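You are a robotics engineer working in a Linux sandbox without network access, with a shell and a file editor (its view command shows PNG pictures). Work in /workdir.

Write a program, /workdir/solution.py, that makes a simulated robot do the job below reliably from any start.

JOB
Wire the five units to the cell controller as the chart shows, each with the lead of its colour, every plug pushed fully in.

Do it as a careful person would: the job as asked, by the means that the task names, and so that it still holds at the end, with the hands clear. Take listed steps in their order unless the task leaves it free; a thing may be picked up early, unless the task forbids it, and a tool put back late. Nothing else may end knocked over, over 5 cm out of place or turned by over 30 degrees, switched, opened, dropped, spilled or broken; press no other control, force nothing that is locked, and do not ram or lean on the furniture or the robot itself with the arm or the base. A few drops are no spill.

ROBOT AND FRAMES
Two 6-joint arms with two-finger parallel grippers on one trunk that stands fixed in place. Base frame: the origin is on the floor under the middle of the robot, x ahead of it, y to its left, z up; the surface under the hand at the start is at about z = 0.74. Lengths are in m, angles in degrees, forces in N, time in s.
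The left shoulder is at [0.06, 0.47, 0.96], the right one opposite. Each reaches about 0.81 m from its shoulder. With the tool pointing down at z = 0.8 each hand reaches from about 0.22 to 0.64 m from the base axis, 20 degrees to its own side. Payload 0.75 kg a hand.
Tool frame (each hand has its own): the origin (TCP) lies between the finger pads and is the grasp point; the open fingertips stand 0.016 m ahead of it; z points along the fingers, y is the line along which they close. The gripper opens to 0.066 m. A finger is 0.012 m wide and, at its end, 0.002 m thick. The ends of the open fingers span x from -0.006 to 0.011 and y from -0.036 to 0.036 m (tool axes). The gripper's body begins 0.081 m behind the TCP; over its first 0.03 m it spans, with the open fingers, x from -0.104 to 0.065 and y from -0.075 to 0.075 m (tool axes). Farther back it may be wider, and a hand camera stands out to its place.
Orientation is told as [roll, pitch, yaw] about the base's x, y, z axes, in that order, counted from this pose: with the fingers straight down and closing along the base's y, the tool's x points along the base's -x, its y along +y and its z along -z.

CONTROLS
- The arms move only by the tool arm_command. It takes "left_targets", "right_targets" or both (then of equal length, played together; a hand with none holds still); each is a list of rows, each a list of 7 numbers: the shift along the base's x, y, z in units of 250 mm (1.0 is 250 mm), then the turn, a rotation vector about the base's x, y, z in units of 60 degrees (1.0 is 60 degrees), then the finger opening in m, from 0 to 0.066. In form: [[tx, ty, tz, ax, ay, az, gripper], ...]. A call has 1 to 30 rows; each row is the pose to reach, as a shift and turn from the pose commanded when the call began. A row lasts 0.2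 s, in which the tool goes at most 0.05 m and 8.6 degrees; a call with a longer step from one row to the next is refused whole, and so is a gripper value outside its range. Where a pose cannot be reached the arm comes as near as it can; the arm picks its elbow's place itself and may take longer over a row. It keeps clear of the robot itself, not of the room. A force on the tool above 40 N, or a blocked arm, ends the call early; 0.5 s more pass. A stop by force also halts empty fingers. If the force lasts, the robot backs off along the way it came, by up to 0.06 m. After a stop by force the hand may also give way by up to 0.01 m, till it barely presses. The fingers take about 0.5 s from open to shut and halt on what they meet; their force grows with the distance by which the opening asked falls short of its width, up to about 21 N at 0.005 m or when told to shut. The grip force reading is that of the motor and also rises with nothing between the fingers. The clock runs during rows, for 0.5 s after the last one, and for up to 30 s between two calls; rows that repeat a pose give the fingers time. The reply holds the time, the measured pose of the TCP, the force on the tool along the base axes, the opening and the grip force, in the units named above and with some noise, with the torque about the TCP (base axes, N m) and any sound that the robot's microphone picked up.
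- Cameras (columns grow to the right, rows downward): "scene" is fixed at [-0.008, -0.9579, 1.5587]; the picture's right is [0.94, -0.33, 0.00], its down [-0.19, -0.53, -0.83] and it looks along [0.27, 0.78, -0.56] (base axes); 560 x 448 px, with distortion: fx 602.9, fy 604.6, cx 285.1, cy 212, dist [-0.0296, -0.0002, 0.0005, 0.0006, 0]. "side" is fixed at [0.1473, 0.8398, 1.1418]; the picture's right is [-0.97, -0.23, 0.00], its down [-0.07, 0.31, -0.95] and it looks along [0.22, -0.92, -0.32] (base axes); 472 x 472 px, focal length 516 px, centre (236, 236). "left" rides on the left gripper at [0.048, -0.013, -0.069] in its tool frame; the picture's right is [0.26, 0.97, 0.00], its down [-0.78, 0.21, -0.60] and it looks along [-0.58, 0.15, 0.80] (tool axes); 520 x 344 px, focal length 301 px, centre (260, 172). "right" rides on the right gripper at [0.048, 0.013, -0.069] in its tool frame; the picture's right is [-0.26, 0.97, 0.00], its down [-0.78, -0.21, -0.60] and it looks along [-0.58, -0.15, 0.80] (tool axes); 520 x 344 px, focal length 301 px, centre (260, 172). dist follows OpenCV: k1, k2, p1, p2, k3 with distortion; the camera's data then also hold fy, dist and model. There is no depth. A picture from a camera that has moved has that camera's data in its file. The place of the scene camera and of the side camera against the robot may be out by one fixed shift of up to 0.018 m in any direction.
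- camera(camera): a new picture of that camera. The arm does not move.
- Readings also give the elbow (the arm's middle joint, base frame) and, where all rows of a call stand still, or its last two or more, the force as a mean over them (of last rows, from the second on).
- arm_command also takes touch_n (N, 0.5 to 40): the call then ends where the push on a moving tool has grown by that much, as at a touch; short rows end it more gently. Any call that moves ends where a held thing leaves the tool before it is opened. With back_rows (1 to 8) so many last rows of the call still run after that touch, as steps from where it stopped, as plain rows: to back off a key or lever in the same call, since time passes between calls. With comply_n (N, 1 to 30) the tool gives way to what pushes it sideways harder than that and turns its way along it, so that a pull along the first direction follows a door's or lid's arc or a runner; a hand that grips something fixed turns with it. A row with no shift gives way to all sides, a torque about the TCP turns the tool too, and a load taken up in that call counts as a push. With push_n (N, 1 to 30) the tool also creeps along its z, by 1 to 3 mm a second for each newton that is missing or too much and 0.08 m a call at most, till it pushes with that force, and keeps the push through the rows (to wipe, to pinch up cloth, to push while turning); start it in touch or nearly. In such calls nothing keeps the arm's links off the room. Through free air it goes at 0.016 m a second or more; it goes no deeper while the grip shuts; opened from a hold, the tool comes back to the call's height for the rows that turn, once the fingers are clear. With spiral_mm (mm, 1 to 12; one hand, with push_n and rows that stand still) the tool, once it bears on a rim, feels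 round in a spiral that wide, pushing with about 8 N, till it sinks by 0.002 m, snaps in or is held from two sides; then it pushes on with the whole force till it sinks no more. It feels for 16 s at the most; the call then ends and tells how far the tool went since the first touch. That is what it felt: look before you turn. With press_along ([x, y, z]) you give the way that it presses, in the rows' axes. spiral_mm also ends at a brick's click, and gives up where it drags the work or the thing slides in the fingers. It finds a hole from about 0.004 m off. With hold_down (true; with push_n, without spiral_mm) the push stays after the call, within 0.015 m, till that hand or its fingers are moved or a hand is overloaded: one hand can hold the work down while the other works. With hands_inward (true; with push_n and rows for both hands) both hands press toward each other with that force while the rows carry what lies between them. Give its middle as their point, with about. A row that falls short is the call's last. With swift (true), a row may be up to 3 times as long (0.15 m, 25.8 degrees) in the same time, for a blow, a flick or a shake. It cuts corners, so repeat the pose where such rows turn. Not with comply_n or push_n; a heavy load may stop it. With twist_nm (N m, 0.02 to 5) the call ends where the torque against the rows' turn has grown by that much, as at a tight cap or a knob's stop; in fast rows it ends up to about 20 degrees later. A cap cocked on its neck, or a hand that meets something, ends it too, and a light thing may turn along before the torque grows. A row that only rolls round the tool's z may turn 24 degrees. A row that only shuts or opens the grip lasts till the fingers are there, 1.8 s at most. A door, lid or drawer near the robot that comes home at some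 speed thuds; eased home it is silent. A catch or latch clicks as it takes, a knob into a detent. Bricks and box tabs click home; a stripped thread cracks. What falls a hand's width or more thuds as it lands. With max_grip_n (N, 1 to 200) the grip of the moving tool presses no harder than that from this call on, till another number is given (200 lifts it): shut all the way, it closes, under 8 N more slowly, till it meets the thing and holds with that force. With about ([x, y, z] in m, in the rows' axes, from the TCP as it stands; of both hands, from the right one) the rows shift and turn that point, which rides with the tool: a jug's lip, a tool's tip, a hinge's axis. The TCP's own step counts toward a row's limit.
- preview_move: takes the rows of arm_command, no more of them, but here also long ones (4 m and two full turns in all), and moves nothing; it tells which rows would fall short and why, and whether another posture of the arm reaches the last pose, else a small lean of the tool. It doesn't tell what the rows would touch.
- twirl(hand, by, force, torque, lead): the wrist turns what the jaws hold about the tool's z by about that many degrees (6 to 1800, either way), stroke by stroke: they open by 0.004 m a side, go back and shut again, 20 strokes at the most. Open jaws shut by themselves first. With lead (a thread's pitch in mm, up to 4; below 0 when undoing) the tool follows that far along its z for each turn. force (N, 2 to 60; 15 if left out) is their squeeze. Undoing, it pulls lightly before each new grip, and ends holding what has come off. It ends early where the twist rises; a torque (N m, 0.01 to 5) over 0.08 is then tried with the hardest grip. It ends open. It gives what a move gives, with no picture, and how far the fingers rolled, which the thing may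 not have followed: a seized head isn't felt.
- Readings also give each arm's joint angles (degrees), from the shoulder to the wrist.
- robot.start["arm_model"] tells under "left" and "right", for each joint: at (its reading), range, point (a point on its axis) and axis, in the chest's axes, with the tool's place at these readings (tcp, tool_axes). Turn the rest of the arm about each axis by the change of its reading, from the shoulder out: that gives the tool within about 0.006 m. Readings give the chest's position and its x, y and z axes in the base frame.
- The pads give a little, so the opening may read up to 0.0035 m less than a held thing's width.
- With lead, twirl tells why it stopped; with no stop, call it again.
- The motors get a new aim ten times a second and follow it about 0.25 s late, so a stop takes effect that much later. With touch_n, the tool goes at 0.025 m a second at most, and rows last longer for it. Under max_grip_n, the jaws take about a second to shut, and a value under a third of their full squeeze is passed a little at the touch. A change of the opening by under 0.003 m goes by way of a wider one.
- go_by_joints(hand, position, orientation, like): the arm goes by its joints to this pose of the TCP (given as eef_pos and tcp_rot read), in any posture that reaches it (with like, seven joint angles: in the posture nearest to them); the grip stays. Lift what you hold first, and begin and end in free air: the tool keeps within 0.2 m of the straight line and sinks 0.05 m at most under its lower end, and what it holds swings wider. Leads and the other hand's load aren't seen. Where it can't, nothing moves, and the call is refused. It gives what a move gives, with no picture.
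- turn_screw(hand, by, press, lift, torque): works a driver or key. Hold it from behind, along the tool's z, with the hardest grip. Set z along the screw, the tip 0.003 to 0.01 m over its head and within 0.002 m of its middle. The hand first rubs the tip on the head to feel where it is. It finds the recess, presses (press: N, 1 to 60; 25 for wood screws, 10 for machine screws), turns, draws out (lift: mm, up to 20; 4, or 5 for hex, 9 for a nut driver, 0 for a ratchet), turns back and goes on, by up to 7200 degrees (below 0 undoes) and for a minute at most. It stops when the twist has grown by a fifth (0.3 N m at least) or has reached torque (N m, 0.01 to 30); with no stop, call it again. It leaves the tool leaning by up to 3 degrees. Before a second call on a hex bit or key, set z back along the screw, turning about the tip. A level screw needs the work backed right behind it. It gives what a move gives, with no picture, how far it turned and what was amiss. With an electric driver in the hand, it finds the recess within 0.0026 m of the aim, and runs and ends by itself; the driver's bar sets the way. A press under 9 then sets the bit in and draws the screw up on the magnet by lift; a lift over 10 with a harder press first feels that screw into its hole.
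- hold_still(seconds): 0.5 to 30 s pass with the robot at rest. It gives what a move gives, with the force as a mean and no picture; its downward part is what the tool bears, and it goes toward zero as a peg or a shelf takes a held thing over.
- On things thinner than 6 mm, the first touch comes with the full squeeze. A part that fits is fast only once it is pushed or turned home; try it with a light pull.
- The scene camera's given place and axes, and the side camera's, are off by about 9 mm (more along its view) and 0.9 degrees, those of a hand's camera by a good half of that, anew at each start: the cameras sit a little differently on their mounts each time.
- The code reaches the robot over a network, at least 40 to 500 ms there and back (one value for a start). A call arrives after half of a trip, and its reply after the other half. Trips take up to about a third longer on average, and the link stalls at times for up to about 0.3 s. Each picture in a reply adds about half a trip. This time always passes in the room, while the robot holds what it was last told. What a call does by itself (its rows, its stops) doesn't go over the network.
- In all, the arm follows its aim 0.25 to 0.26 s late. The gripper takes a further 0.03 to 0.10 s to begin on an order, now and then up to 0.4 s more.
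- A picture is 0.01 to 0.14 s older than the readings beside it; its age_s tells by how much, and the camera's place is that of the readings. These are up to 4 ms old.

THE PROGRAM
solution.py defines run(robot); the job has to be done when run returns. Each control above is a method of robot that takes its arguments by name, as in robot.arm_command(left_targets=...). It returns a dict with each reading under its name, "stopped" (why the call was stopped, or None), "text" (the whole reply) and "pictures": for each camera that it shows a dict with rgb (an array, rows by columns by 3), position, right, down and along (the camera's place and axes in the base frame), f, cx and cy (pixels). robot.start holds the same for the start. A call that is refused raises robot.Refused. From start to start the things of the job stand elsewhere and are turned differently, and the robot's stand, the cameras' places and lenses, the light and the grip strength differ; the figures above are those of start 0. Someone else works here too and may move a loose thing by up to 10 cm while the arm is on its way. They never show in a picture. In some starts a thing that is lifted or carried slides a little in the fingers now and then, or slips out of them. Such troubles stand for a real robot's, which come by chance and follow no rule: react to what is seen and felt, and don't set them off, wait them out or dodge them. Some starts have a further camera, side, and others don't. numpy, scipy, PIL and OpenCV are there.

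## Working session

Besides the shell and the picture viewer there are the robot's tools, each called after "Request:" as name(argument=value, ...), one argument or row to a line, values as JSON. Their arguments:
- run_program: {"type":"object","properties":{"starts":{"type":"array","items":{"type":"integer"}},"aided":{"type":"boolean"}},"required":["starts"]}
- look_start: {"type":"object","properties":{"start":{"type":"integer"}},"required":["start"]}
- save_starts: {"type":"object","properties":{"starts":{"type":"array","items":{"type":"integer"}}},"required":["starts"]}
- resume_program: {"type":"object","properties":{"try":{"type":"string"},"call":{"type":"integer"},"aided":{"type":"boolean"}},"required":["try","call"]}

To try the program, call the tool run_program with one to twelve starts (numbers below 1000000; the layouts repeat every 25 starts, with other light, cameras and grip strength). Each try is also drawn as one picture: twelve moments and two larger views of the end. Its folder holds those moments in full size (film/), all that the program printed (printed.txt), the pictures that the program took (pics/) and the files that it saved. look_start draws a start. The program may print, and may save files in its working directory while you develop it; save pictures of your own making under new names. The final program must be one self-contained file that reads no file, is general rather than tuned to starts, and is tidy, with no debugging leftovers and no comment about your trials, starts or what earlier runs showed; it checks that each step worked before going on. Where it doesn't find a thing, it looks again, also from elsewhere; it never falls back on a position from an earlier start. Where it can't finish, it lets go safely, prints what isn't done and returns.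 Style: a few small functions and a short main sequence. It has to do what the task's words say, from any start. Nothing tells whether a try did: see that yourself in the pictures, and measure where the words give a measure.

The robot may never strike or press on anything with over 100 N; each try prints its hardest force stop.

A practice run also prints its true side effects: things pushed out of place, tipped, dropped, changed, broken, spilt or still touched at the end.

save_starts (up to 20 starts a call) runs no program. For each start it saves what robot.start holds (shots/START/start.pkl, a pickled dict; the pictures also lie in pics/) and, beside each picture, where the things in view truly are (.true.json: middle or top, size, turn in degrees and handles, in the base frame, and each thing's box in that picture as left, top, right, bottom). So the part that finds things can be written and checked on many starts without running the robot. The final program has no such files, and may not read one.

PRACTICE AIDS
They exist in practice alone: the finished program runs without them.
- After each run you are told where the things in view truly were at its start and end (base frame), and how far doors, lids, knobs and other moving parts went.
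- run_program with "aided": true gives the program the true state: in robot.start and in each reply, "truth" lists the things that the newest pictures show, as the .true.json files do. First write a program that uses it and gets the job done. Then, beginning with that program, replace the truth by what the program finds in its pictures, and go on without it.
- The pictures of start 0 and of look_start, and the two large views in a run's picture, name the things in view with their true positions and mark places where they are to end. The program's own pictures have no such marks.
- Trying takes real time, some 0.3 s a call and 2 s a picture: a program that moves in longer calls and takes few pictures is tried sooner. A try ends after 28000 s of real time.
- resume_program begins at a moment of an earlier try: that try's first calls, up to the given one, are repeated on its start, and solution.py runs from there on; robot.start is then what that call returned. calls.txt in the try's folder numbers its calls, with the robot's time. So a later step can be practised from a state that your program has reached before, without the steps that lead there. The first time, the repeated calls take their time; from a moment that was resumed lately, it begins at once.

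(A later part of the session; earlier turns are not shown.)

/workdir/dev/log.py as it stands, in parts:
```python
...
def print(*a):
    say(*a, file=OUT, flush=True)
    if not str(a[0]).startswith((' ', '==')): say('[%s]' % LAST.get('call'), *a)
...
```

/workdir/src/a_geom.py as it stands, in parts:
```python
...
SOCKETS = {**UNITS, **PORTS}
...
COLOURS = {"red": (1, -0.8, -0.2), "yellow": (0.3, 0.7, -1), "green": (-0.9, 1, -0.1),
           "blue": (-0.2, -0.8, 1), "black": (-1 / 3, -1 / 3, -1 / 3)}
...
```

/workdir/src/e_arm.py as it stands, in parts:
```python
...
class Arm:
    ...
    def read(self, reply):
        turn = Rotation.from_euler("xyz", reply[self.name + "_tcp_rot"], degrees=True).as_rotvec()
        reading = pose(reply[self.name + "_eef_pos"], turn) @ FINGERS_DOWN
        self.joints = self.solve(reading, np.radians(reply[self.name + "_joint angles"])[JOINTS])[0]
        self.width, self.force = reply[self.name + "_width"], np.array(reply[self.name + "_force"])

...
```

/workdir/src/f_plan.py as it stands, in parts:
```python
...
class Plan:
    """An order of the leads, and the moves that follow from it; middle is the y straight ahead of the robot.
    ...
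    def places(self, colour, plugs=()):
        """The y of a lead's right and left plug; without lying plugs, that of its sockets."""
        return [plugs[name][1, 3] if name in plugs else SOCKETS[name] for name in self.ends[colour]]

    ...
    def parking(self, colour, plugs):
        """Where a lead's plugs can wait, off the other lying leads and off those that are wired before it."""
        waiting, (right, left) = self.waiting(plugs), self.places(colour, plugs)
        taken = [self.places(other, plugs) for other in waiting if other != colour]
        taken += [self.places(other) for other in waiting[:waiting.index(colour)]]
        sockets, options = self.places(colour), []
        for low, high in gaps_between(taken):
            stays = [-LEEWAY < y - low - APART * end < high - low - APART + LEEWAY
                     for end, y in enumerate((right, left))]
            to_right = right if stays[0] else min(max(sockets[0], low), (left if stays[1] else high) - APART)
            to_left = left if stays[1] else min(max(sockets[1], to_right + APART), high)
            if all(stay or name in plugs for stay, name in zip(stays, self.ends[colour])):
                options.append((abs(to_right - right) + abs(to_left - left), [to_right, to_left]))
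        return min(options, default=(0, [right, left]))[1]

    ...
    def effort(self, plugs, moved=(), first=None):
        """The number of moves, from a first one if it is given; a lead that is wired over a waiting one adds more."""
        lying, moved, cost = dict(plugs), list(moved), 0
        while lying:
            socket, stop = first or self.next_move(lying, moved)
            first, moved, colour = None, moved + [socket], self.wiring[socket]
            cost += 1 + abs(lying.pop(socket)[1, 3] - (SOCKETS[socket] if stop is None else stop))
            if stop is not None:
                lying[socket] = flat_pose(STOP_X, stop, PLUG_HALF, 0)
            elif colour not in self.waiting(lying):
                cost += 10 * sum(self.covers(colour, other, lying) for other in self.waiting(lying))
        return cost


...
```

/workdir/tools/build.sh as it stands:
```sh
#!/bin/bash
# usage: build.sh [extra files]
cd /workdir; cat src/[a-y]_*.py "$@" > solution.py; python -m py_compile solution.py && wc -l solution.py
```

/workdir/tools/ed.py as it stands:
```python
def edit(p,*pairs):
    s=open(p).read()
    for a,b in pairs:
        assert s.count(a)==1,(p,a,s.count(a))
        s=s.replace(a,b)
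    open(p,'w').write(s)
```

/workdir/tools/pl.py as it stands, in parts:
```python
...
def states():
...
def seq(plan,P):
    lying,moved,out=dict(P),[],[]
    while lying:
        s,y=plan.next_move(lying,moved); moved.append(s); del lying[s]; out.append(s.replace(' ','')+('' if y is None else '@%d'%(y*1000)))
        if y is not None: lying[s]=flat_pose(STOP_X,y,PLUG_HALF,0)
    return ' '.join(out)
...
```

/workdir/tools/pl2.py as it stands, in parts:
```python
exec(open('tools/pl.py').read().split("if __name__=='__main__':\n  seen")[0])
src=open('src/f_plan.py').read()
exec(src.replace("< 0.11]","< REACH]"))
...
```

```bash
cd /workdir && python tools/pl.py; cat src/e_arm.py
```

```text
0 m-24 18.4 r178/112 g-250/-319 k30/-38 y-96/-164 b334/264 0.6s
      IN1@425 DOOR@370 24V SUPPLY STOP@135 IN2@65 OUT3 LAMP HORN@-80 OUT1 HORN IN2 STOP DOOR@19 IN1 DOOR
1 m-39 17.1 r176/107 g-216/-281 y-59/-118 k13/-53 b377/309 0.5s
      IN1@425 DOOR@370 24V SUPPLY STOP IN2@63 LAMP OUT3 HORN@-80 OUT1 IN2 HORN DOOR@5 IN1 DOOR
2 m17 19.7 r194/120 g-300/-368 y-146/-216 k48/-17 b312/246 0.4s
      IN1@425 DOOR@370 24V SUPPLY STOP@107 IN2@52 STOP IN2@98 OUT3 LAMP HORN@-80 OUT1 IN2 HORN DOOR@19 IN1 DOOR
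3 m51 17.2 r185/124 g-271/-327 k23/-43 y-1/-71 b344/276 0.4s
      IN1@425 DOOR@370 24V SUPPLY OUT3 LAMP STOP IN2@73 HORN@-80 OUT1 HORN IN2 DOOR@19 IN1 DOOR
4 m29 16.4 r171/102 y-119/-189 g-263/-328 k-10/-79 b291/230 0.4s
      IN1@425 DOOR@370 24V SUPPLY STOP@80 IN2 STOP OUT3 LAMP OUT1 HORN DOOR@19 IN1 DOOR
5 m60 16.3 r140/70 y-98/-168 g-255/-319 k-11/-70 b346/286 0.4s
      IN1@425 DOOR@370 SUPPLY 24V STOP@80 IN2 STOP OUT3 LAMP OUT1 HORN DOOR@19 IN1 DOOR
6 m-84 17.2 r165/106 g-157/-226 k21/-48 y-7/-77 b322/255 0.4s
      IN1@425 DOOR@370 24V SUPPLY OUT3 LAMP STOP IN2@71 HORN@-80 OUT1 HORN IN2 DOOR@5 IN1 DOOR
7 m14 19.0 g-280/-344 k27/-36 b322/251 r181/110 y-158/-228 0.5s
      IN2@-454 STOP@-399 OUT3 LAMP HORN@-80 OUT1 HORN DOOR@19 IN1 DOOR 24V SUPPLY STOP@-34 IN2@-89 STOP IN2
8 m-39 19.2 g-213/-283 k77/16 b320/256 r202/131 y-39/-104 0.5s
      IN2@-454 STOP@-399 LAMP OUT3 HORN@-80 OUT1 HORN DOOR@5 IN1 DOOR 24V SUPPLY STOP@-34 IN2@-89 STOP IN2
9 m-80 17.4 r151/85 g-255/-322 k9/-54 y-100/-167 b333/269 0.5s
      IN1@425 DOOR@370 SUPPLY 24V STOP@114 IN2@59 OUT3 LAMP HORN OUT1 IN2 STOP DOOR@5 IN1 DOOR
10 m20 18.9 g-213/-282 k27/-40 b327/261 r185/115 y-161/-225 0.6s
      IN2@-454 STOP@-399 LAMP OUT3 HORN@-80 OUT1 HORN DOOR@19 IN1 DOOR 24V SUPPLY STOP@-34 IN2@-89 STOP IN2
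11 m116 20.0 g-234/-302 k44/-24 b319/254 r255/185 y-130/-199 0.7s
      IN2@-454 STOP@-399 LAMP OUT3 HORN@-80 OUT1 HORN DOOR@26 IN1 DOOR 24V SUPPLY STOP@-34 IN2@-89 STOP@80 IN2 STOP
12 m-27 19.5 r147/80 g-316/-380 y-146/-212 k18/-49 b391/323 0.6s
      IN1@425 DOOR@370 SUPPLY 24V STOP@62 IN2@7 STOP IN2@68 OUT3 LAMP HORN@-80 OUT1 IN2 HORN DOOR@17 IN1 DOOR
13 m-10 18.8 r172/107 y-110/-174 k-11/-73 b309/245 g-279/-339 0.7s
      IN1@425 DOOR@370 24V SUPPLY STOP@79 IN2 STOP LAMP@-454 OUT3@-399 OUT1 HORN DOOR@19 IN1 DOOR OUT3 LAMP
14 m66 17.5 r143/83 g-295/-365 y-125/-195 k4/-57 b350/288 0.7s
      IN1@425 DOOR@370 SUPPLY 24V STOP@109 IN2@54 OUT3 LAMP HORN OUT1 IN2 STOP DOOR@19 IN1 DOOR
15 m117 19.6 r212/142 g-211/-273 k104/36 y-88/-156 b319/249 0.8s
      OUT1@75 IN1@425 DOOR@370 24V SUPPLY STOP@180 IN2@125 LAMP OUT3 HORN@-80 OUT1 HORN STOP IN2 DOOR@27 IN1 DOOR
16 m21 18.9 r188/119 y-91/-159 g-211/-281 b319/248 k45/-17 0.7s
      IN1@425 DOOR@370 24V SUPPLY HORN@-375 OUT1@-331 STOP@80 IN2 STOP LAMP OUT3 DOOR@19 IN1 DOOR OUT1 HORN
17 m-75 18.2 r216/155 g-239/-296 k29/-38 y-86/-148 b379/309 0.6s
      IN1@425 DOOR@370 24V SUPPLY STOP@134 IN2@79 LAMP OUT3 HORN@-80 OUT1 HORN IN2 STOP DOOR@5 IN1 DOOR
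18 m-31 17.6 r151/87 g-318/-384 y-68/-135 k27/-35 b308/241 0.6s
      IN1@425 DOOR@370 SUPPLY 24V STOP IN2@58 OUT3 LAMP HORN@-80 OUT1 IN2 HORN DOOR@13 IN1 DOOR
19 m23 16.4 r192/122 y-135/-189 g-278/-343 k-11/-67 b315/245 0.7s
      IN1@425 DOOR@370 24V SUPPLY STOP@80 IN2 STOP OUT3 LAMP OUT1 HORN DOOR@19 IN1 DOOR
20 m23 19.0 r176/113 y-113/-180 g-236/-295 b316/251 k10/-52 0.7s
      IN1@425 DOOR@370 24V SUPPLY HORN@-399 OUT1@-345 STOP@80 IN2 STOP LAMP OUT3 DOOR@19 IN1 DOOR OUT1 HORN
21 m26 20.3 g-270/-325 k32/-36 b307/245 r77/11 y-112/-181 0.7s
      IN2@-454 STOP@-399 OUT3 LAMP HORN@-80 OUT1 HORN SUPPLY@195 24V DOOR@19 IN1 DOOR SUPPLY STOP@-34 IN2@-89 STOP IN2
22 m85 18.6 r162/97 g-270/-326 k53/-16 y-96/-163 b308/249 0.7s
      IN1@425 DOOR@370 SUPPLY 24V STOP@158 IN2@103 OUT3 LAMP HORN@-80 OUT1 HORN STOP IN2 DOOR@19 IN1 DOOR
23 m25 19.2 g-236/-299 k148/79 b312/249 r184/116 y-114/-183 0.8s
      IN2@-454 STOP@-399 OUT3 LAMP HORN@-80 OUT1 HORN DOOR@19 IN1 DOOR 24V SUPPLY STOP@-34 IN2@-89 STOP IN2
24 m-35 17.3 r180/118 g-230/-293 k8/-60 y-109/-169 b300/246 0.7s
      IN1@425 DOOR@370 24V SUPPLY STOP@113 IN2@54 LAMP OUT3 HORN OUT1 IN2 STOP DOOR@9 IN1 DOOR


# ---------------------------------------------------------------- arms

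JOINTS = [0, 1, 3, 4, 5, 6]
FINGERS_DOWN = pose(turn=(0, np.pi, 0))
# Half the width of the band in which a joint's friction holds it against its motor.
FRICTION = np.array([0.12, 1.08, 0.3, 0.15, 0.2, 0.03]) * DEG
EASY_JOINTS = np.radians([45, 30, 80, 0, 60, 45])
STIFFNESS = np.array([200, 130, 400, 50, 130, 10])
# An arm's calibration: the bench's x, y, z and yaw, six joint offsets, the hand's shift and turn.
FIRST_GUESS = np.r_[0.52, 0, 0.74, 0, np.zeros(12)]
FIRST_DOUBT = np.r_[0.012, 0.012, 0.003, 3 * DEG, np.array([1, 1, 1, 2.5, 2, 2.5]) * DEG, [0.002] * 3, [0.5 * DEG] * 3]
DRIFT_PER_METRE = np.r_[np.zeros(4), [0.2 * DEG] * 6, [0.002] * 3, [0.5 * DEG] * 3]


class Arm:
    """One arm with its hand camera."""

    def __init__(self, robot, name, sounds):
        start, model = robot.start, robot.start["arm_model"][name]
        self.robot, self.name, self.sounds = robot, name, sounds
        self.side = 1 if name == "left" else -1
        chest = np.array(start["chest position"])
        self.zero = np.radians(model["at"])[JOINTS]
        self.range = np.radians(model["range"])[JOINTS]
        self.pivots = np.array(model["point"])[JOINTS] + chest
        self.axes = np.array(model["axis"])[JOINTS]
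        self.axes /= norm(self.axes, axis=1)[:, None]
        self.rest = pose(model["tcp"] + chest, Rotation.from_matrix(np.transpose(model["tool_axes"])).as_rotvec())
        self.state, self.cover = FIRST_GUESS.copy(), np.diag(FIRST_DOUBT ** 2)
        self.read(start)
        self.command, self.slack = self.chain(self.joints)[0], np.zeros(6)
        self.opening = self.width
        picture = start["pictures"][name]
        self.white = np.median(picture["rgb"][:70, 150:370].reshape(-1, 3), 0)
        self.given_mount = inv(self.command) @ camera_pose(picture)
        self.mount = fit_mount(View(picture, self.white), self.given_mount, self.width)[0]
        self.looked_from, self.held = self.tool(), None

    def chain(self, joints):
        """The tool's pose in the base frame by the arm's model, and its Jacobian."""
        frame, axes, pivots = np.eye(4), [], []
        for axis, pivot, angle in zip(self.axes, self.pivots, joints - self.zero):
            axes.append(frame[:3, :3] @ axis)
            pivots.append(apply(frame, pivot))
            turn = pose(turn=axis * angle)
            turn[:3, 3] = pivot - turn[:3, :3] @ pivot
            frame = frame @ turn
        frame = frame @ self.rest
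        return frame, np.c_[np.cross(axes, frame[:3, 3] - pivots), axes].T

    def solve(self, goal, joints):
        """Joint angles near the given ones at which the model gives this pose; and the miss."""
        weights = np.array([1, 1, 1, 0.2, 0.2, 0.2])
        for _ in range(40):
            frame, jacobian = self.chain(joints)
            miss, jacobian = gap(goal, frame) * weights, jacobian * weights[:, None]
            step = np.linalg.solve(jacobian.T @ jacobian + 1e-4 * np.eye(6), jacobian.T @ miss)
            joints = np.clip(joints + step / max(1, abs(step).max() / 0.3), *self.range.T)
            if norm(miss) < 2e-5:
                break
        return joints, norm(miss)

    def tool(self, state=None):
        """The tool's true pose in the bench frame."""
        x = self.state if state is None else state
        return inv(flat_pose(*x[:4])) @ self.chain(self.joints + x[4:10])[0] @ pose(x[10:13], x[13:])

    def joints_for(self, goal, near):
        x = self.state
        joints, miss = self.solve(flat_pose(*x[:4]) @ goal @ inv(pose(x[10:13], x[13:])), near + x[4:10])
        return joints - x[4:10], miss

    def strain(self, goal):
        """How awkward a pose is for the arm: stretched, or with a straight wrist. Infinite if out of reach."""
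        joints, miss = self.joints_for(goal, EASY_JOINTS)
        elbow, roll, wrist = np.degrees(joints[2:5])
        if miss > 0.001 or elbow < 38 or wrist < 12:
            return np.inf
        return (max(65 - elbow, 0) / 15) ** 2 + (max(30 - wrist, 0) / 10) ** 2 + (roll / 90) ** 4

    def way_round(self, start, end):
        """For a long turn of the wrist, a pose halfway that keeps it within its range; else none."""
        joints = self.joints_for(end, EASY_JOINTS)[0]
        if abs(joints - self.joints)[-1] < 120 * DEG:
            return []
        middle = inv(flat_pose(*self.state[:4])) @ self.chain((joints + self.joints) / 2)[0]
        middle[:3, 3] = (start[:3, 3] + end[:3, 3]) / 2
        return [middle]

    def in_base(self, frame):
        """Where the origin of a pose lies in the base frame."""
        return apply(flat_pose(*self.state[:4]), frame[:3, 3])

    def stretch(self, frame):
        """A quick estimate of the strain, by the distance from the shoulder."""
        return (max(norm((self.in_base(frame) - self.pivots[1])[:2]) - 0.56, 0) / 0.05) ** 2

    def read(self, reply):
        turn = Rotation.from_euler("xyz", reply[self.name + "_tcp_rot"], degrees=True).as_rotvec()
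        reading = pose(reply[self.name + "_eef_pos"], turn) @ FINGERS_DOWN
        self.joints = self.solve(reading, np.radians(reply[self.name + "_joint angles"])[JOINTS])[0]
        self.width, self.force = reply[self.name + "_width"], np.array(reply[self.name + "_force"])

    def call(self, control, **arguments):
        """Use one of the robot's controls, and note what was heard."""
        try:
            reply = control(**arguments)
        except self.robot.Refused as refusal:
            raise Trouble(refusal) from refusal
        self.sounds += str(reply.get("heard") or "").replace(",", " ").split()
        return reply

    def send(self, commands, **options):
        """Play a list of commanded poses; False if the robot stopped early."""
        rows, last = [], self.command
        for command in commands:
            step = gap(command, last)
            parts = int(max(norm(step[:3]) / 0.048, norm(step[3:]) / (8.2 * DEG))) + 1
            rows += [shifted(last, step * (k + 1) / parts) for k in range(parts)]
            last = command
        while rows:
            batch, rows = rows[:30], rows[30:]
            steps = [gap(row, self.command) / ([0.25] * 3 + [60 * DEG] * 3) for row in batch]
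            targets = [[*map(float, step), float(self.opening)] for step in steps]
            reply = self.call(self.robot.arm_command, **{self.name + "_targets": targets}, **options)
            self.read(reply)
            self.command = batch[-1]
            if reply["stopped"]:
                self.command = self.chain(self.joints)[0]
                return False
        return True

    def move(self, *goals, pace=0.025, push=None):
        """Go through these poses on straight lines, leading each joint by its friction.

        In contact, push is the force toward the equipment that the joints are also led by.
        """
        path, last = [self.joints], self.tool()
        for goal in goals:
            step = gap(goal, last)
            parts = int(max(norm(step[:3]) / pace, norm(step[3:]) / (6 * DEG))) + 1
            for k in range(parts):
                path.append(self.joints_for(shifted(last, step * (k + 1) / parts), path[-1])[0])
            last = goal
        ways = np.clip(np.diff(path, axis=0) * parts / (0.06 * DEG), -1, 1)
        aims = path[1:] + self.slack + ways * FRICTION
        if push:
            aims += push * self.chain(path[-1])[1][0] / STIFFNESS
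        done = self.send([self.chain(aim)[0] for aim in aims] + [self.chain(aims[-1])[0]])
        if done and push is None:
            lead, went = aims[-1] - self.joints, self.joints - path[0]
            sliding = (abs(went) > 0.1 * DEG) & (abs(ways[-1]) == 1)
            slack = np.where(sliding, lead - ways[-1] * FRICTION, np.clip(self.slack, lead - FRICTION, lead + FRICTION))
            self.slack = self.slack + (slack - self.slack) * (1 if norm(went) > 8 * DEG else 0.7)
        return done

    def settle(self, goal, tolerance):
        """Go slowly to a pose in free air, and once more if the tool comes to rest off it."""
        for _ in range(2):
            if norm(gap(goal, self.tool())[:3]) > tolerance:
                self.move(goal, pace=0.006)

    def grip(self, opening, force=200):
        self.opening = opening
        self.send([self.command] * 2, max_grip_n=force)

    def view(self):
        """A new picture, with the fingers and what they hold marked as not clear."""
        picture = self.call(self.robot.camera, camera=self.name)["pictures"][self.name]
        self.joints = self.solve(camera_pose(picture) @ inv(self.given_mount), self.joints)[0]
        view = View(picture, self.white)
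        view.camera = self.tool() @ self.mount
        hide_fingers(view, self.mount, self.width)
        if self.held is not None:
            hide_plug(view, self.tool() @ self.held)
        return view

    def show_plugs(self, view):
        """The same picture with only the fingers marked as not clear."""
        view.clear[:] = 1
        hide_fingers(view, self.mount, self.width)
        return view

    def locate(self, view, sockets):
        """Update the calibration by the boxes and these free sockets in a new picture."""
        step = gap(self.tool(), self.looked_from)
        self.cover = self.cover + np.diag(DRIFT_PER_METRE ** 2) * (0.01 + norm(step[:3]) + 0.2 * norm(step[3:]))
        self.state, self.cover = fit_equipment(
            view, lambda x: self.tool(x) @ self.mount, self.state, self.cover, sockets)
        self.looked_from = self.tool()
```

```bash
cd /workdir && cat tools/ed.py && python - <<'E'
exec(open('tools/ed.py').read())
edit('src/f_plan.py',
('''        """The number of moves, from a first one if it is given; a lead that is wired over a waiting one adds more."""
''','''        """The number of moves, from a first one if given; more for each lead carried or wired over waiting plugs."""
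'''),
('''            cost += 1 + abs(lying.pop(socket)[1, 3] - (SOCKETS[socket] if stop is None else stop))
''','''            way = lying.pop(socket)[1, 3], SOCKETS[socket] if stop is None else stop
            cost += 1 + np.ptp(way) + sum(min(way) < plug[1, 3] < max(way) for plug in lying.values()) / 2
'''))
E
tools/build.sh; cat tools/lib.py; python tools/pl.py
```

```text
def edit(p,*pairs):
    s=open(p).read()
    for a,b in pairs:
        assert s.count(a)==1,(p,a,s.count(a))
        s=s.replace(a,b)
    open(p,'w').write(s)
1752 solution.py
import sys,pickle,time,json,glob,os; sys.path.insert(0,'tools')
from mont import mont
from pics import *
exec(''.join(open(f).read() for f in sorted(glob.glob('src/[a-y]_*.py'))))
np.set_printoptions(precision=1,suppress=True,linewidth=200)
class R: pass
def show(v,k=1):
    im=np.clip(v.rgb[...,::-1]*130*(.6+.4*v.clear[...,None])+30*(1-v.clear[...,None])*[1,0,0],0,255).astype('u1')
    return cv2.resize(im,None,fx=k,fy=k,interpolation=cv2.INTER_CUBIC) if k!=1 else np.ascontiguousarray(im)
def dots(im,px,k=1,c=(255,0,255),r=1):
    for u in px:
        if np.abs(u).max()<5000: cv2.circle(im,tuple((((u+.5)*k-.5)*16).round().astype(int).tolist()),r*16,c,-1,cv2.LINE_AA,4)
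def drawplug(im,v,p,k=1,c=(255,255,0)):
    f=inv(v.camera)@p; dots(im,v.pixels(plug_outline(v,f)[0],f),k,c); dots(im,v.pixels(np.array([[PIN_TIP,0,0]]),f),k,(0,0,255),2)
0 m-24 20.4 r178/112 g-250/-319 k30/-38 y-96/-164 b334/264 0.6s
      IN1@425 DOOR@370 24V SUPPLY STOP@135 IN2@65 OUT3 LAMP HORN@-80 OUT1 HORN IN2 STOP DOOR@19 IN1 DOOR
1 m-39 19.1 r176/107 g-216/-281 y-59/-118 k13/-53 b377/309 0.6s
      IN1@425 DOOR@370 24V SUPPLY STOP IN2@63 LAMP OUT3 HORN@-80 OUT1 IN2 HORN DOOR@5 IN1 DOOR
2 m17 20.9 r194/120 y-146/-216 k48/-17 b312/246 g-300/-368 0.7s
      IN1@425 DOOR@370 24V SUPPLY HORN@-95 OUT1 STOP@80 IN2 STOP LAMP@-454 OUT3@-399 HORN DOOR@19 IN1 DOOR OUT3 LAMP
3 m51 18.7 r185/124 g-271/-327 k23/-43 y-1/-71 b344/276 0.7s
      IN1@425 DOOR@370 24V SUPPLY OUT3 LAMP STOP IN2@73 HORN@-80 OUT1 HORN IN2 DOOR@19 IN1 DOOR
4 m29 18.4 r171/102 y-119/-189 g-263/-328 k-10/-79 b291/230 0.6s
      IN1@425 DOOR@370 24V SUPPLY STOP@80 IN2 STOP OUT3 LAMP OUT1 HORN DOOR@19 IN1 DOOR
5 m60 18.3 r140/70 y-98/-168 g-255/-319 k-11/-70 b346/286 0.6s
      IN1@425 DOOR@370 SUPPLY 24V STOP@80 IN2 STOP OUT3 LAMP OUT1 HORN DOOR@19 IN1 DOOR
6 m-84 18.7 r165/106 g-157/-226 k21/-48 y-7/-77 b322/255 0.6s
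      IN1@425 DOOR@370 24V SUPPLY OUT3 LAMP STOP IN2@71 HORN@-80 OUT1 HORN IN2 DOOR@5 IN1 DOOR
7 m14 21.0 r181/110 y-158/-228 k27/-36 b322/251 g-280/-344 0.7s
      IN1@425 DOOR@370 24V SUPPLY HORN@-108 OUT1 STOP@80 IN2 STOP LAMP@-454 OUT3@-399 HORN DOOR@19 IN1 DOOR OUT3 LAMP
8 m-39 23.2 g-213/-283 k77/16 b320/256 r202/131 y-39/-104 0.7s
      IN2@-454 STOP@-399 LAMP OUT3 HORN@-80 OUT1 HORN DOOR@5 IN1 DOOR 24V SUPPLY STOP@-34 IN2@-89 STOP IN2
9 m-80 19.4 r151/85 g-255/-322 k9/-54 y-100/-167 b333/269 0.6s
      IN1@425 DOOR@370 SUPPLY 24V STOP@114 IN2@59 OUT3 LAMP HORN OUT1 IN2 STOP DOOR@5 IN1 DOOR
10 m20 21.6 r185/115 y-161/-225 k27/-40 g-213/-282 b327/261 1.1s
      IN1@425 DOOR@370 24V SUPPLY HORN@-111 OUT1 STOP@80 IN2 STOP LAMP@-454 OUT3@-399 HORN OUT3 LAMP DOOR@19 IN1 DOOR
11 m116 23.5 g-234/-302 k44/-24 b319/254 r255/185 y-130/-199 1.0s
      IN2@-454 STOP@-399 LAMP OUT3 HORN@-80 OUT1 HORN DOOR@26 IN1 DOOR 24V SUPPLY STOP@-34 IN2@-89 STOP@80 IN2 STOP
12 m-27 20.8 r147/80 y-146/-212 k18/-49 b391/323 g-316/-380 0.8s
      IN1@425 DOOR@370 SUPPLY 24V HORN@-95 OUT1 STOP@62 IN2 STOP LAMP@-454 OUT3@-399 HORN DOOR@17 IN1 DOOR OUT3 LAMP
13 m-10 20.8 r172/107 y-110/-174 k-11/-73 b309/245 g-279/-339 0.9s
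      IN1@425 DOOR@370 24V SUPPLY STOP@79 IN2 STOP LAMP@-454 OUT3@-399 OUT1 HORN DOOR@19 IN1 DOOR OUT3 LAMP
14 m66 19.5 r143/83 g-295/-365 y-125/-195 k4/-57 b350/288 0.8s
      IN1@425 DOOR@370 SUPPLY 24V STOP@109 IN2@54 OUT3 LAMP HORN OUT1 IN2 STOP DOOR@19 IN1 DOOR
15 m117 21.6 r212/142 g-211/-273 k104/36 y-88/-156 b319/249 1.0s
      OUT1@75 IN1@425 DOOR@370 24V SUPPLY STOP@180 IN2@125 LAMP OUT3 HORN@-80 OUT1 HORN STOP IN2 DOOR@27 IN1 DOOR
16 m21 21.4 r188/119 g-211/-281 k45/-17 y-91/-159 b319/248 0.8s
      IN1@425 DOOR@370 24V SUPPLY STOP@111 IN2@56 STOP IN2@95 LAMP OUT3 HORN@-80 OUT1 HORN IN2 DOOR@19 IN1 DOOR
17 m-75 20.2 r216/155 g-239/-296 k29/-38 y-86/-148 b379/309 0.8s
      IN1@425 DOOR@370 24V SUPPLY STOP@134 IN2@79 LAMP OUT3 HORN@-80 OUT1 HORN IN2 STOP DOOR@5 IN1 DOOR
18 m-31 19.6 r151/87 g-318/-384 y-68/-135 k27/-35 b308/241 0.8s
      IN1@425 DOOR@370 SUPPLY 24V STOP IN2@58 OUT3 LAMP HORN@-80 OUT1 IN2 HORN DOOR@13 IN1 DOOR
19 m23 18.4 r192/122 y-135/-189 g-278/-343 k-11/-67 b315/245 0.8s
      IN1@425 DOOR@370 24V SUPPLY STOP@80 IN2 STOP OUT3 LAMP OUT1 HORN DOOR@19 IN1 DOOR
20 m23 23.0 r176/113 k10/-52 g-236/-295 y-113/-180 b316/251 0.8s
      IN1@425 DOOR@370 24V SUPPLY LAMP@-454 OUT3@-399 STOP@113 IN2@58 HORN@-80 OUT1 HORN OUT3 LAMP IN2 STOP DOOR@19 IN1 DOOR
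21 m26 23.8 g-270/-325 k32/-36 b307/245 r77/11 y-112/-181 0.9s
      IN2@-454 STOP@-399 OUT3 LAMP HORN@-80 OUT1 HORN SUPPLY@195 24V DOOR@19 IN1 DOOR SUPPLY STOP@-34 IN2@-89 STOP IN2
22 m85 20.6 r162/97 g-270/-326 k53/-16 y-96/-163 b308/249 0.8s
      IN1@425 DOOR@370 SUPPLY 24V STOP@158 IN2@103 OUT3 LAMP HORN@-80 OUT1 HORN STOP IN2 DOOR@19 IN1 DOOR
23 m25 22.1 r184/116 g-236/-299 k148/79 y-114/-183 b312/249 0.8s
      HORN@-64 OUT1@-9 IN1@425 DOOR@370 24V SUPPLY STOP@96 IN2@41 OUT3 LAMP OUT1 HORN IN2 STOP DOOR@19 IN1 DOOR
24 m-35 19.3 r180/118 g-230/-293 k8/-60 y-109/-169 b300/246 0.7s
      IN1@425 DOOR@370 24V SUPPLY STOP@113 IN2@54 LAMP OUT3 HORN OUT1 IN2 STOP DOOR@9 IN1 DOOR
```

```bash
cd /workdir && cat > tools/pl2.py <<'E'
exec(open('tools/pl.py').read().split("if __name__")[0])
for lay in map(int,sys.argv[1:]):
    P,m=states()[lay]
    R_={}
    for o in permutations(COLOURS):
        p=Plan(W,o,m); R_.setdefault(seq(p,P),(p.effort(P),''.join(c[:1] if c!='black' else 'k' for c in o)))
    print(lay,'m%d'%(m*1000),' '.join('%s%d/%d'%(c[:1] if c!='black' else 'k',*[y*1000 for y in p.places(c,P)[::-1]]) for c in p.ends))
    for s,(e,o) in sorted(R_.items(),key=lambda x:x[1])[:7]: print('   %.1f'%e,o,s)
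E
python tools/pl2.py 2 7 8 10 11 12 13 20 21
```

```text
2 m17 k48/-17 b312/246 g-300/-368 y-146/-216 r194/120
   20.9 rykbg IN1@425 DOOR@370 24V SUPPLY HORN@-95 OUT1 STOP@80 IN2 STOP LAMP@-454 OUT3@-399 HORN DOOR@19 IN1 DOOR OUT3 LAMP
   20.9 rykgb IN1@425 DOOR@370 24V SUPPLY HORN@-95 OUT1 STOP@80 IN2 STOP LAMP@-454 OUT3@-399 HORN OUT3 LAMP DOOR@19 IN1 DOOR
   21.7 rgykb IN1@425 DOOR@370 24V SUPPLY STOP@107 IN2@52 STOP IN2@98 OUT3 LAMP HORN@-80 OUT1 IN2 HORN DOOR@19 IN1 DOOR
   21.7 rgkyb IN1@425 DOOR@370 24V SUPPLY STOP@107 IN2@52 STOP IN2@98 OUT3 LAMP HORN@-80 OUT1 HORN IN2 DOOR@19 IN1 DOOR
   22.8 rgkby IN1@425 DOOR@370 24V SUPPLY STOP@107 IN2@52 STOP IN2@125 OUT3 LAMP HORN@-80 OUT1 HORN DOOR@19 IN1 DOOR IN2
   23.1 ykbgr HORN@-95 OUT1 SUPPLY@417 24V@362 STOP@80 IN2 STOP LAMP@-454 OUT3@-399 HORN DOOR@19 IN1 DOOR OUT3 LAMP 24V SUPPLY
   23.1 ykbrg HORN@-95 OUT1 SUPPLY@417 24V@362 STOP@80 IN2 STOP LAMP@-454 OUT3@-399 HORN DOOR@19 IN1 DOOR 24V SUPPLY OUT3 LAMP
7 m14 k27/-36 b322/251 g-280/-344 y-158/-228 r181/110
   21.0 rykbg IN1@425 DOOR@370 24V SUPPLY HORN@-108 OUT1 STOP@80 IN2 STOP LAMP@-454 OUT3@-399 HORN DOOR@19 IN1 DOOR OUT3 LAMP
   21.0 rykgb IN1@425 DOOR@370 24V SUPPLY HORN@-108 OUT1 STOP@80 IN2 STOP LAMP@-454 OUT3@-399 HORN OUT3 LAMP DOOR@19 IN1 DOOR
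   23.0 gkbry IN2@-454 STOP@-399 OUT3 LAMP HORN@-80 OUT1 HORN DOOR@19 IN1 DOOR 24V SUPPLY STOP@-34 IN2@-89 STOP IN2
   23.2 ykbgr HORN@-108 OUT1 SUPPLY@427 24V@372 STOP@80 IN2 STOP LAMP@-454 OUT3@-399 HORN DOOR@19 IN1 DOOR OUT3 LAMP 24V SUPPLY
   23.2 ykbrg HORN@-108 OUT1 SUPPLY@427 24V@372 STOP@80 IN2 STOP LAMP@-454 OUT3@-399 HORN DOOR@19 IN1 DOOR 24V SUPPLY OUT3 LAMP
   23.2 ykrbg HORN@-108 OUT1 SUPPLY@427 24V@372 STOP@80 IN2 STOP LAMP@-454 OUT3@-399 HORN DOOR@19 IN1 24V SUPPLY DOOR OUT3 LAMP
   23.2 ykrgb HORN@-108 OUT1 SUPPLY@427 24V@372 STOP@80 IN2 STOP LAMP@-454 OUT3@-399 HORN DOOR@19 IN1 24V SUPPLY OUT3 LAMP DOOR
8 m-39 k77/16 b320/256 g-213/-283 y-39/-104 r202/131
   23.2 gkbry IN2@-454 STOP@-399 LAMP OUT3 HORN@-80 OUT1 HORN DOOR@5 IN1 DOOR 24V SUPPLY STOP@-34 IN2@-89 STOP IN2
   23.6 gkrby IN2@-454 STOP@-399 LAMP OUT3 HORN@-80 OUT1 HORN IN1@425 DOOR@370 24V SUPPLY DOOR@5 IN1 DOOR STOP@-34 IN2@-89 STOP IN2
   23.6 gkryb IN2@-454 STOP@-399 LAMP OUT3 HORN@-80 OUT1 HORN IN1@425 DOOR@370 24V SUPPLY STOP@-34 IN2@-89 STOP IN2 DOOR@5 IN1 DOOR
   24.4 grykb IN2@-388 STOP@-333 LAMP OUT3 HORN@-80 OUT1 IN1@425 DOOR@370 24V SUPPLY STOP@31 IN2@-23 STOP IN2 HORN DOOR@5 IN1 DOOR
   24.5 gkbyr IN2@-454 STOP@-399 LAMP OUT3 HORN@-80 OUT1 HORN DOOR@5 IN1 DOOR SUPPLY 24V@265 STOP@-34 IN2@-89 STOP IN2 24V
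   24.9 rygbk IN1@425 DOOR@370 HORN@-343 OUT1@-129 HORN@-388 OUT1@-333 24V SUPPLY STOP IN2 LAMP OUT3 DOOR@5 IN1 DOOR OUT1@-84 HORN OUT1
   25.6 gbkry IN2@-454 STOP@-399 LAMP OUT3 HORN@-305 OUT1@-129 OUT1@-250 DOOR@5 IN1 DOOR HORN OUT1 24V SUPPLY STOP@-34 IN2@-89 STOP IN2
10 m20 k27/-40 b327/261 g-213/-282 y-161/-225 r185/115
   21.6 rykbg IN1@425 DOOR@370 24V SUPPLY HORN@-111 OUT1 STOP@80 IN2 STOP LAMP@-454 OUT3@-399 HORN DOOR@19 IN1 DOOR OUT3 LAMP
   21.6 rykgb IN1@425 DOOR@370 24V SUPPLY HORN@-111 OUT1 STOP@80 IN2 STOP LAMP@-454 OUT3@-399 HORN OUT3 LAMP DOOR@19 IN1 DOOR
   22.4 gkbry IN2@-454 STOP@-399 LAMP OUT3 HORN@-80 OUT1 HORN DOOR@19 IN1 DOOR 24V SUPPLY STOP@-34 IN2@-89 STOP IN2
   22.8 rgkby IN1@425 DOOR@370 24V SUPPLY IN2@-454 STOP@-399 LAMP OUT3 HORN@-80 OUT1 HORN DOOR@19 IN1 DOOR STOP@-34 IN2@-89 STOP IN2
   22.8 grkby IN2@-454 STOP@-399 LAMP OUT3 IN1@425 DOOR@370 24V SUPPLY HORN@-80 OUT1 HORN DOOR@19 IN1 DOOR STOP@-34 IN2@-89 STOP IN2
   22.8 gkrby IN2@-454 STOP@-399 LAMP OUT3 HORN@-80 OUT1 HORN IN1@425 DOOR@370 24V SUPPLY DOOR@19 IN1 DOOR STOP@-34 IN2@-89 STOP IN2
   22.8 rgkyb IN1@425 DOOR@370 24V SUPPLY IN2@-454 STOP@-399 LAMP OUT3 HORN@-80 OUT1 HORN STOP@-34 IN2@-89 STOP IN2 DOOR@19 IN1 DOOR
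11 m116 k44/-24 b319/254 g-234/-302 y-130/-199 r255/185
   23.5 gkbry IN2@-454 STOP@-399 LAMP OUT3 HORN@-80 OUT1 HORN DOOR@26 IN1 DOOR 24V SUPPLY STOP@-34 IN2@-89 STOP@80 IN2 STOP
   23.6 rkgyb IN1@425 DOOR@370 24V SUPPLY LAMP@-454 OUT3@-399 STOP@149 IN2@94 HORN@-80 OUT1 HORN OUT3 LAMP STOP IN2 DOOR@26 IN1 DOOR
   24.6 gkbyr IN2@-454 STOP@-399 LAMP OUT3 HORN@-80 OUT1 HORN DOOR@26 IN1 DOOR SUPPLY 24V@265 STOP@-34 IN2@-89 STOP@80 IN2 STOP 24V
   24.9 gkrby IN2@-454 STOP@-399 LAMP OUT3 HORN@-80 OUT1 HORN IN1@425 DOOR@370 24V SUPPLY DOOR@26 IN1 DOOR STOP@-34 IN2@-89 STOP@80 IN2 STOP
   24.9 rgkby IN1@425 DOOR@370 24V SUPPLY IN2@-454 STOP@-399 LAMP OUT3 HORN@-80 OUT1 HORN DOOR@26 IN1 DOOR STOP@-34 IN2@-89 STOP@80 IN2 STOP
   24.9 rgkyb IN1@425 DOOR@370 24V SUPPLY IN2@-454 STOP@-399 LAMP OUT3 HORN@-80 OUT1 HORN STOP@-34 IN2@-89 STOP@80 IN2 STOP DOOR@26 IN1 DOOR
   24.9 gkryb IN2@-454 STOP@-399 LAMP OUT3 HORN@-80 OUT1 HORN IN1@425 DOOR@370 24V SUPPLY STOP@-34 IN2@-89 STOP@80 IN2 STOP DOOR@26 IN1 DOOR
12 m-27 k18/-49 b391/323 g-316/-380 y-146/-212 r147/80
   20.8 rykbg IN1@425 DOOR@370 SUPPLY 24V HORN@-95 OUT1 STOP@62 IN2 STOP LAMP@-454 OUT3@-399 HORN DOOR@17 IN1 DOOR OUT3 LAMP
   20.8 rykgb IN1@425 DOOR@370 SUPPLY 24V HORN@-95 OUT1 STOP@62 IN2 STOP LAMP@-454 OUT3@-399 HORN OUT3 LAMP DOOR@17 IN1 DOOR
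   21.5 rgkyb IN1@425 DOOR@370 SUPPLY 24V STOP@62 IN2@7 STOP IN2@68 OUT3 LAMP HORN@-80 OUT1 HORN IN2 DOOR@17 IN1 DOOR
   21.5 rgykb IN1@425 DOOR@370 SUPPLY 24V STOP@62 IN2@7 STOP IN2@68 OUT3 LAMP HORN@-80 OUT1 IN2 HORN DOOR@17 IN1 DOOR
   22.7 rgkby IN1@425 DOOR@370 SUPPLY 24V STOP@62 IN2@7 STOP IN2@125 OUT3 LAMP HORN@-80 OUT1 HORN DOOR@17 IN1 DOOR IN2
   23.0 rgybk IN1@425 DOOR@370 SUPPLY 24V STOP@62 IN2@7 STOP IN2@68 OUT3 LAMP HORN@-305 OUT1@-250 IN2 DOOR@17 IN1 DOOR HORN OUT1
   23.9 rkybg IN1@425 DOOR@370 SUPPLY 24V STOP@62 IN2@7 STOP IN2@68 LAMP@-454 OUT3@-399 HORN@-80 OUT1 HORN IN2 DOOR@17 IN1 DOOR OUT3 LAMP
13 m-10 k-11/-73 b309/245 g-279/-339 y-110/-174 r172/107
   20.8 rykbg IN1@425 DOOR@370 24V SUPPLY STOP@79 IN2 STOP LAMP@-454 OUT3@-399 OUT1 HORN DOOR@19 IN1 DOOR OUT3 LAMP
   20.8 rykgb IN1@425 DOOR@370 24V SUPPLY STOP@79 IN2 STOP LAMP@-454 OUT3@-399 OUT1 HORN OUT3 LAMP DOOR@19 IN1 DOOR
   21.8 rkgyb IN1@425 DOOR@370 24V SUPPLY LAMP@-454 OUT3@-399 STOP@79 IN2@24 OUT1 HORN OUT3 LAMP IN2 STOP DOOR@19 IN1 DOOR
   21.8 rkybg IN1@425 DOOR@370 24V SUPPLY STOP@79 IN2@24 LAMP@-454 OUT3@-399 OUT1 HORN IN2 STOP DOOR@19 IN1 DOOR OUT3 LAMP
   21.8 rkygb IN1@425 DOOR@370 24V SUPPLY STOP@79 IN2@24 LAMP@-454 OUT3@-399 OUT1 HORN IN2 STOP OUT3 LAMP DOOR@19 IN1 DOOR
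   24.0 ykbgr DOOR@254 SUPPLY@414 24V@359 STOP@79 IN2 STOP LAMP@-454 OUT3@-399 OUT1 HORN DOOR@19 IN1 DOOR OUT3 LAMP 24V SUPPLY
   24.0 ykbrg DOOR@254 SUPPLY@414 24V@359 STOP@79 IN2 STOP LAMP@-454 OUT3@-399 OUT1 HORN DOOR@19 IN1 DOOR 24V SUPPLY OUT3 LAMP
20 m23 k10/-52 b316/251 g-236/-295 y-113/-180 r176/113
   23.0 rkgyb IN1@425 DOOR@370 24V SUPPLY LAMP@-454 OUT3@-399 STOP@113 IN2@58 HORN@-80 OUT1 HORN OUT3 LAMP IN2 STOP DOOR@19 IN1 DOOR
   23.0 rygbk IN1@425 DOOR@370 24V SUPPLY HORN@-399 OUT1@-345 STOP@80 IN2 STOP LAMP OUT3 DOOR@19 IN1 DOOR OUT1 HORN
   23.0 rygkb IN1@425 DOOR@370 24V SUPPLY HORN@-399 OUT1@-345 STOP@80 IN2 STOP LAMP OUT3 OUT1 HORN DOOR@19 IN1 DOOR
   23.4 gkrby IN2@-454 STOP@-399 LAMP OUT3 HORN@-80 OUT1 HORN IN1@425 DOOR@370 24V SUPPLY DOOR@19 IN1 DOOR STOP@-34 IN2@-89 STOP IN2
   23.4 grkby IN2@-454 STOP@-399 LAMP OUT3 IN1@425 DOOR@370 24V SUPPLY HORN@-80 OUT1 HORN DOOR@19 IN1 DOOR STOP@-34 IN2@-89 STOP IN2
   23.4 gkryb IN2@-454 STOP@-399 LAMP OUT3 HORN@-80 OUT1 HORN IN1@425 DOOR@370 24V SUPPLY STOP@-34 IN2@-89 STOP IN2 DOOR@19 IN1 DOOR
   23.4 rgkby IN1@425 DOOR@370 24V SUPPLY IN2@-454 STOP@-399 LAMP OUT3 HORN@-80 OUT1 HORN DOOR@19 IN1 DOOR STOP@-34 IN2@-89 STOP IN2
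21 m26 k32/-36 b307/245 g-270/-325 y-112/-181 r77/11
   23.8 gkbry IN2@-454 STOP@-399 OUT3 LAMP HORN@-80 OUT1 HORN SUPPLY@195 24V DOOR@19 IN1 DOOR SUPPLY STOP@-34 IN2@-89 STOP IN2
   24.2 rgkby IN1@425 DOOR@370 SUPPLY 24V IN2@-454 STOP@-399 OUT3 LAMP HORN@-80 OUT1 HORN DOOR@19 IN1 DOOR STOP@-34 IN2@-89 STOP IN2
   24.2 gkrby IN2@-454 STOP@-399 OUT3 LAMP HORN@-80 OUT1 HORN IN1@425 DOOR@370 SUPPLY 24V DOOR@19 IN1 DOOR STOP@-34 IN2@-89 STOP IN2
   24.2 gkryb IN2@-454 STOP@-399 OUT3 LAMP HORN@-80 OUT1 HORN IN1@425 DOOR@370 SUPPLY 24V STOP@-34 IN2@-89 STOP IN2 DOOR@19 IN1 DOOR
   24.2 grkby IN2@-454 STOP@-399 OUT3 LAMP IN1@425 DOOR@370 SUPPLY 24V HORN@-80 OUT1 HORN DOOR@19 IN1 DOOR STOP@-34 IN2@-89 STOP IN2
   24.2 grkyb IN2@-454 STOP@-399 OUT3 LAMP IN1@425 DOOR@370 SUPPLY 24V HORN@-80 OUT1 HORN STOP@-34 IN2@-89 STOP IN2 DOOR@19 IN1 DOOR
   24.2 rgkyb IN1@425 DOOR@370 SUPPLY 24V IN2@-454 STOP@-399 OUT3 LAMP HORN@-80 OUT1 HORN STOP@-34 IN2@-89 STOP IN2 DOOR@19 IN1 DOOR
```

```bash
cd /workdir && python - <<'E'
exec(open('tools/ed.py').read())
edit('src/f_plan.py',
('''                options.append((abs(to_right - right) + abs(to_left - left), [to_right, to_left]))
''','''                goals = [to_right, to_left]
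                options.append((abs(np.subtract(goals, [sockets, (right, left)])).sum(), goals))
'''))
E
tools/build.sh; python tools/pl.py
```

```text
1753 solution.py
0 m-24 20.4 r178/112 g-250/-319 y-96/-164 k30/-38 b334/264 1.2s
      IN1@425 DOOR@370 24V SUPPLY STOP@135 IN2@65 OUT3 LAMP HORN@-80 OUT1 IN2 STOP HORN DOOR@19 IN1 DOOR
1 m-39 19.1 r176/107 g-216/-281 y-59/-118 k13/-53 b377/309 0.8s
      IN1@425 DOOR@370 24V SUPPLY STOP IN2@63 LAMP OUT3 HORN@-80 OUT1 IN2 HORN DOOR@5 IN1 DOOR
2 m17 20.9 r194/120 y-146/-216 k48/-17 b312/246 g-300/-368 0.9s
      IN1@425 DOOR@370 24V SUPPLY HORN@-95 OUT1 STOP@80 IN2 STOP LAMP@-454 OUT3@-399 HORN DOOR@19 IN1 DOOR OUT3 LAMP
3 m51 18.7 r185/124 g-271/-327 k23/-43 y-1/-71 b344/276 0.8s
      IN1@425 DOOR@370 24V SUPPLY OUT3 LAMP STOP IN2@73 HORN@-80 OUT1 HORN IN2 DOOR@19 IN1 DOOR
4 m29 18.4 r171/102 y-119/-189 g-263/-328 k-10/-79 b291/230 0.7s
      IN1@425 DOOR@370 24V SUPPLY STOP@80 IN2 STOP OUT3 LAMP OUT1 HORN DOOR@19 IN1 DOOR
5 m60 18.3 r140/70 y-98/-168 g-255/-319 k-11/-70 b346/286 0.8s
      IN1@425 DOOR@370 SUPPLY 24V STOP@80 IN2 STOP OUT3 LAMP OUT1 HORN DOOR@19 IN1 DOOR
6 m-84 18.7 r165/106 g-157/-226 k21/-48 y-7/-77 b322/255 0.7s
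      IN1@425 DOOR@370 24V SUPPLY OUT3 LAMP STOP IN2@71 HORN@-80 OUT1 HORN IN2 DOOR@5 IN1 DOOR
7 m14 21.0 r181/110 y-158/-228 k27/-36 b322/251 g-280/-344 0.7s
      IN1@425 DOOR@370 24V SUPPLY HORN@-108 OUT1 STOP@80 IN2 STOP LAMP@-454 OUT3@-399 HORN DOOR@19 IN1 DOOR OUT3 LAMP
8 m-39 24.9 r202/131 y-39/-104 g-213/-283 b320/256 k77/16 0.9s
      IN1@425 DOOR@370 HORN@-343 OUT1@-129 HORN@-388 OUT1@-333 24V SUPPLY STOP IN2 LAMP OUT3 DOOR@5 IN1 DOOR OUT1@-84 HORN OUT1
9 m-80 19.4 r151/85 g-255/-322 y-100/-167 k9/-54 b333/269 0.8s
      IN1@425 DOOR@370 SUPPLY 24V STOP@114 IN2@59 OUT3 LAMP HORN OUT1 IN2 STOP DOOR@5 IN1 DOOR
10 m20 21.6 r185/115 y-161/-225 k27/-40 g-213/-282 b327/261 1.0s
      IN1@425 DOOR@370 24V SUPPLY HORN@-111 OUT1 STOP@80 IN2 STOP LAMP@-454 OUT3@-399 HORN OUT3 LAMP DOOR@19 IN1 DOOR
11 m116 21.0 r255/185 g-234/-302 k44/-24 y-130/-199 b319/254 0.9s
      IN1@425 DOOR@370 24V SUPPLY STOP@149 IN2@94 LAMP OUT3 HORN@-80 OUT1 HORN STOP IN2 DOOR@26 IN1 DOOR
12 m-27 20.8 r147/80 y-146/-212 k18/-49 b391/323 g-316/-380 0.8s
      IN1@425 DOOR@370 SUPPLY 24V HORN@-95 OUT1 STOP@62 IN2 STOP LAMP@-454 OUT3@-399 HORN DOOR@17 IN1 DOOR OUT3 LAMP
13 m-10 20.8 r172/107 y-110/-174 k-11/-73 b309/245 g-279/-339 0.9s
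      IN1@425 DOOR@370 24V SUPPLY STOP@79 IN2 STOP LAMP@-454 OUT3@-399 OUT1 HORN DOOR@19 IN1 DOOR OUT3 LAMP
14 m66 19.5 r143/83 g-295/-365 y-125/-195 k4/-57 b350/288 0.8s
      IN1@425 DOOR@370 SUPPLY 24V STOP@109 IN2@54 OUT3 LAMP HORN OUT1 IN2 STOP DOOR@19 IN1 DOOR
15 m117 21.6 r212/142 g-211/-273 k104/36 y-88/-156 b319/249 1.0s
      OUT1@75 IN1@425 DOOR@370 24V SUPPLY STOP@180 IN2@125 LAMP OUT3 HORN@-80 OUT1 HORN STOP IN2 DOOR@27 IN1 DOOR
16 m21 21.4 r188/119 g-211/-281 y-91/-159 k45/-17 b319/248 0.9s
      IN1@425 DOOR@370 24V SUPPLY STOP@111 IN2@56 STOP IN2@95 LAMP OUT3 HORN@-80 OUT1 IN2 HORN DOOR@19 IN1 DOOR
17 m-75 20.2 r216/155 g-239/-296 y-86/-148 k29/-38 b379/309 0.9s
      IN1@425 DOOR@370 24V SUPPLY STOP@134 IN2@79 LAMP OUT3 HORN@-80 OUT1 IN2 STOP HORN DOOR@5 IN1 DOOR
18 m-31 19.6 r151/87 g-318/-384 y-68/-135 k27/-35 b308/241 0.9s
      IN1@425 DOOR@370 SUPPLY 24V STOP IN2@58 OUT3 LAMP HORN@-80 OUT1 IN2 HORN DOOR@13 IN1 DOOR
19 m23 18.4 r192/122 y-135/-189 g-278/-343 k-11/-67 b315/245 0.9s
      IN1@425 DOOR@370 24V SUPPLY STOP@80 IN2 STOP OUT3 LAMP OUT1 HORN DOOR@19 IN1 DOOR
20 m23 20.4 r176/113 g-236/-295 y-113/-180 k10/-52 b316/251 1.0s
      IN1@425 DOOR@370 24V SUPPLY STOP@113 IN2@58 LAMP OUT3 HORN@-80 OUT1 IN2 STOP HORN DOOR@19 IN1 DOOR
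21 m26 22.2 r77/11 g-270/-325 y-112/-181 k32/-36 b307/245 0.9s
      IN1@425 DOOR@370 SUPPLY 24V STOP@116 IN2@61 STOP IN2@82 OUT3 LAMP HORN@-80 OUT1 IN2 HORN DOOR@19 IN1 DOOR
22 m85 20.6 r162/97 g-270/-326 y-96/-163 k53/-16 b308/249 0.9s
      IN1@425 DOOR@370 SUPPLY 24V STOP@158 IN2@103 OUT3 LAMP HORN@-80 OUT1 STOP IN2 HORN DOOR@19 IN1 DOOR
23 m25 22.1 r184/116 g-236/-299 k148/79 y-114/-183 b312/249 1.0s
      HORN@-64 OUT1@-9 IN1@425 DOOR@370 24V SUPPLY STOP@96 IN2@41 OUT3 LAMP OUT1 HORN IN2 STOP DOOR@19 IN1 DOOR
24 m-35 19.3 r180/118 g-230/-293 y-109/-169 k8/-60 b300/246 0.9s
      IN1@425 DOOR@370 24V SUPPLY STOP@113 IN2@54 LAMP OUT3 HORN OUT1 IN2 STOP DOOR@9 IN1 DOOR
```

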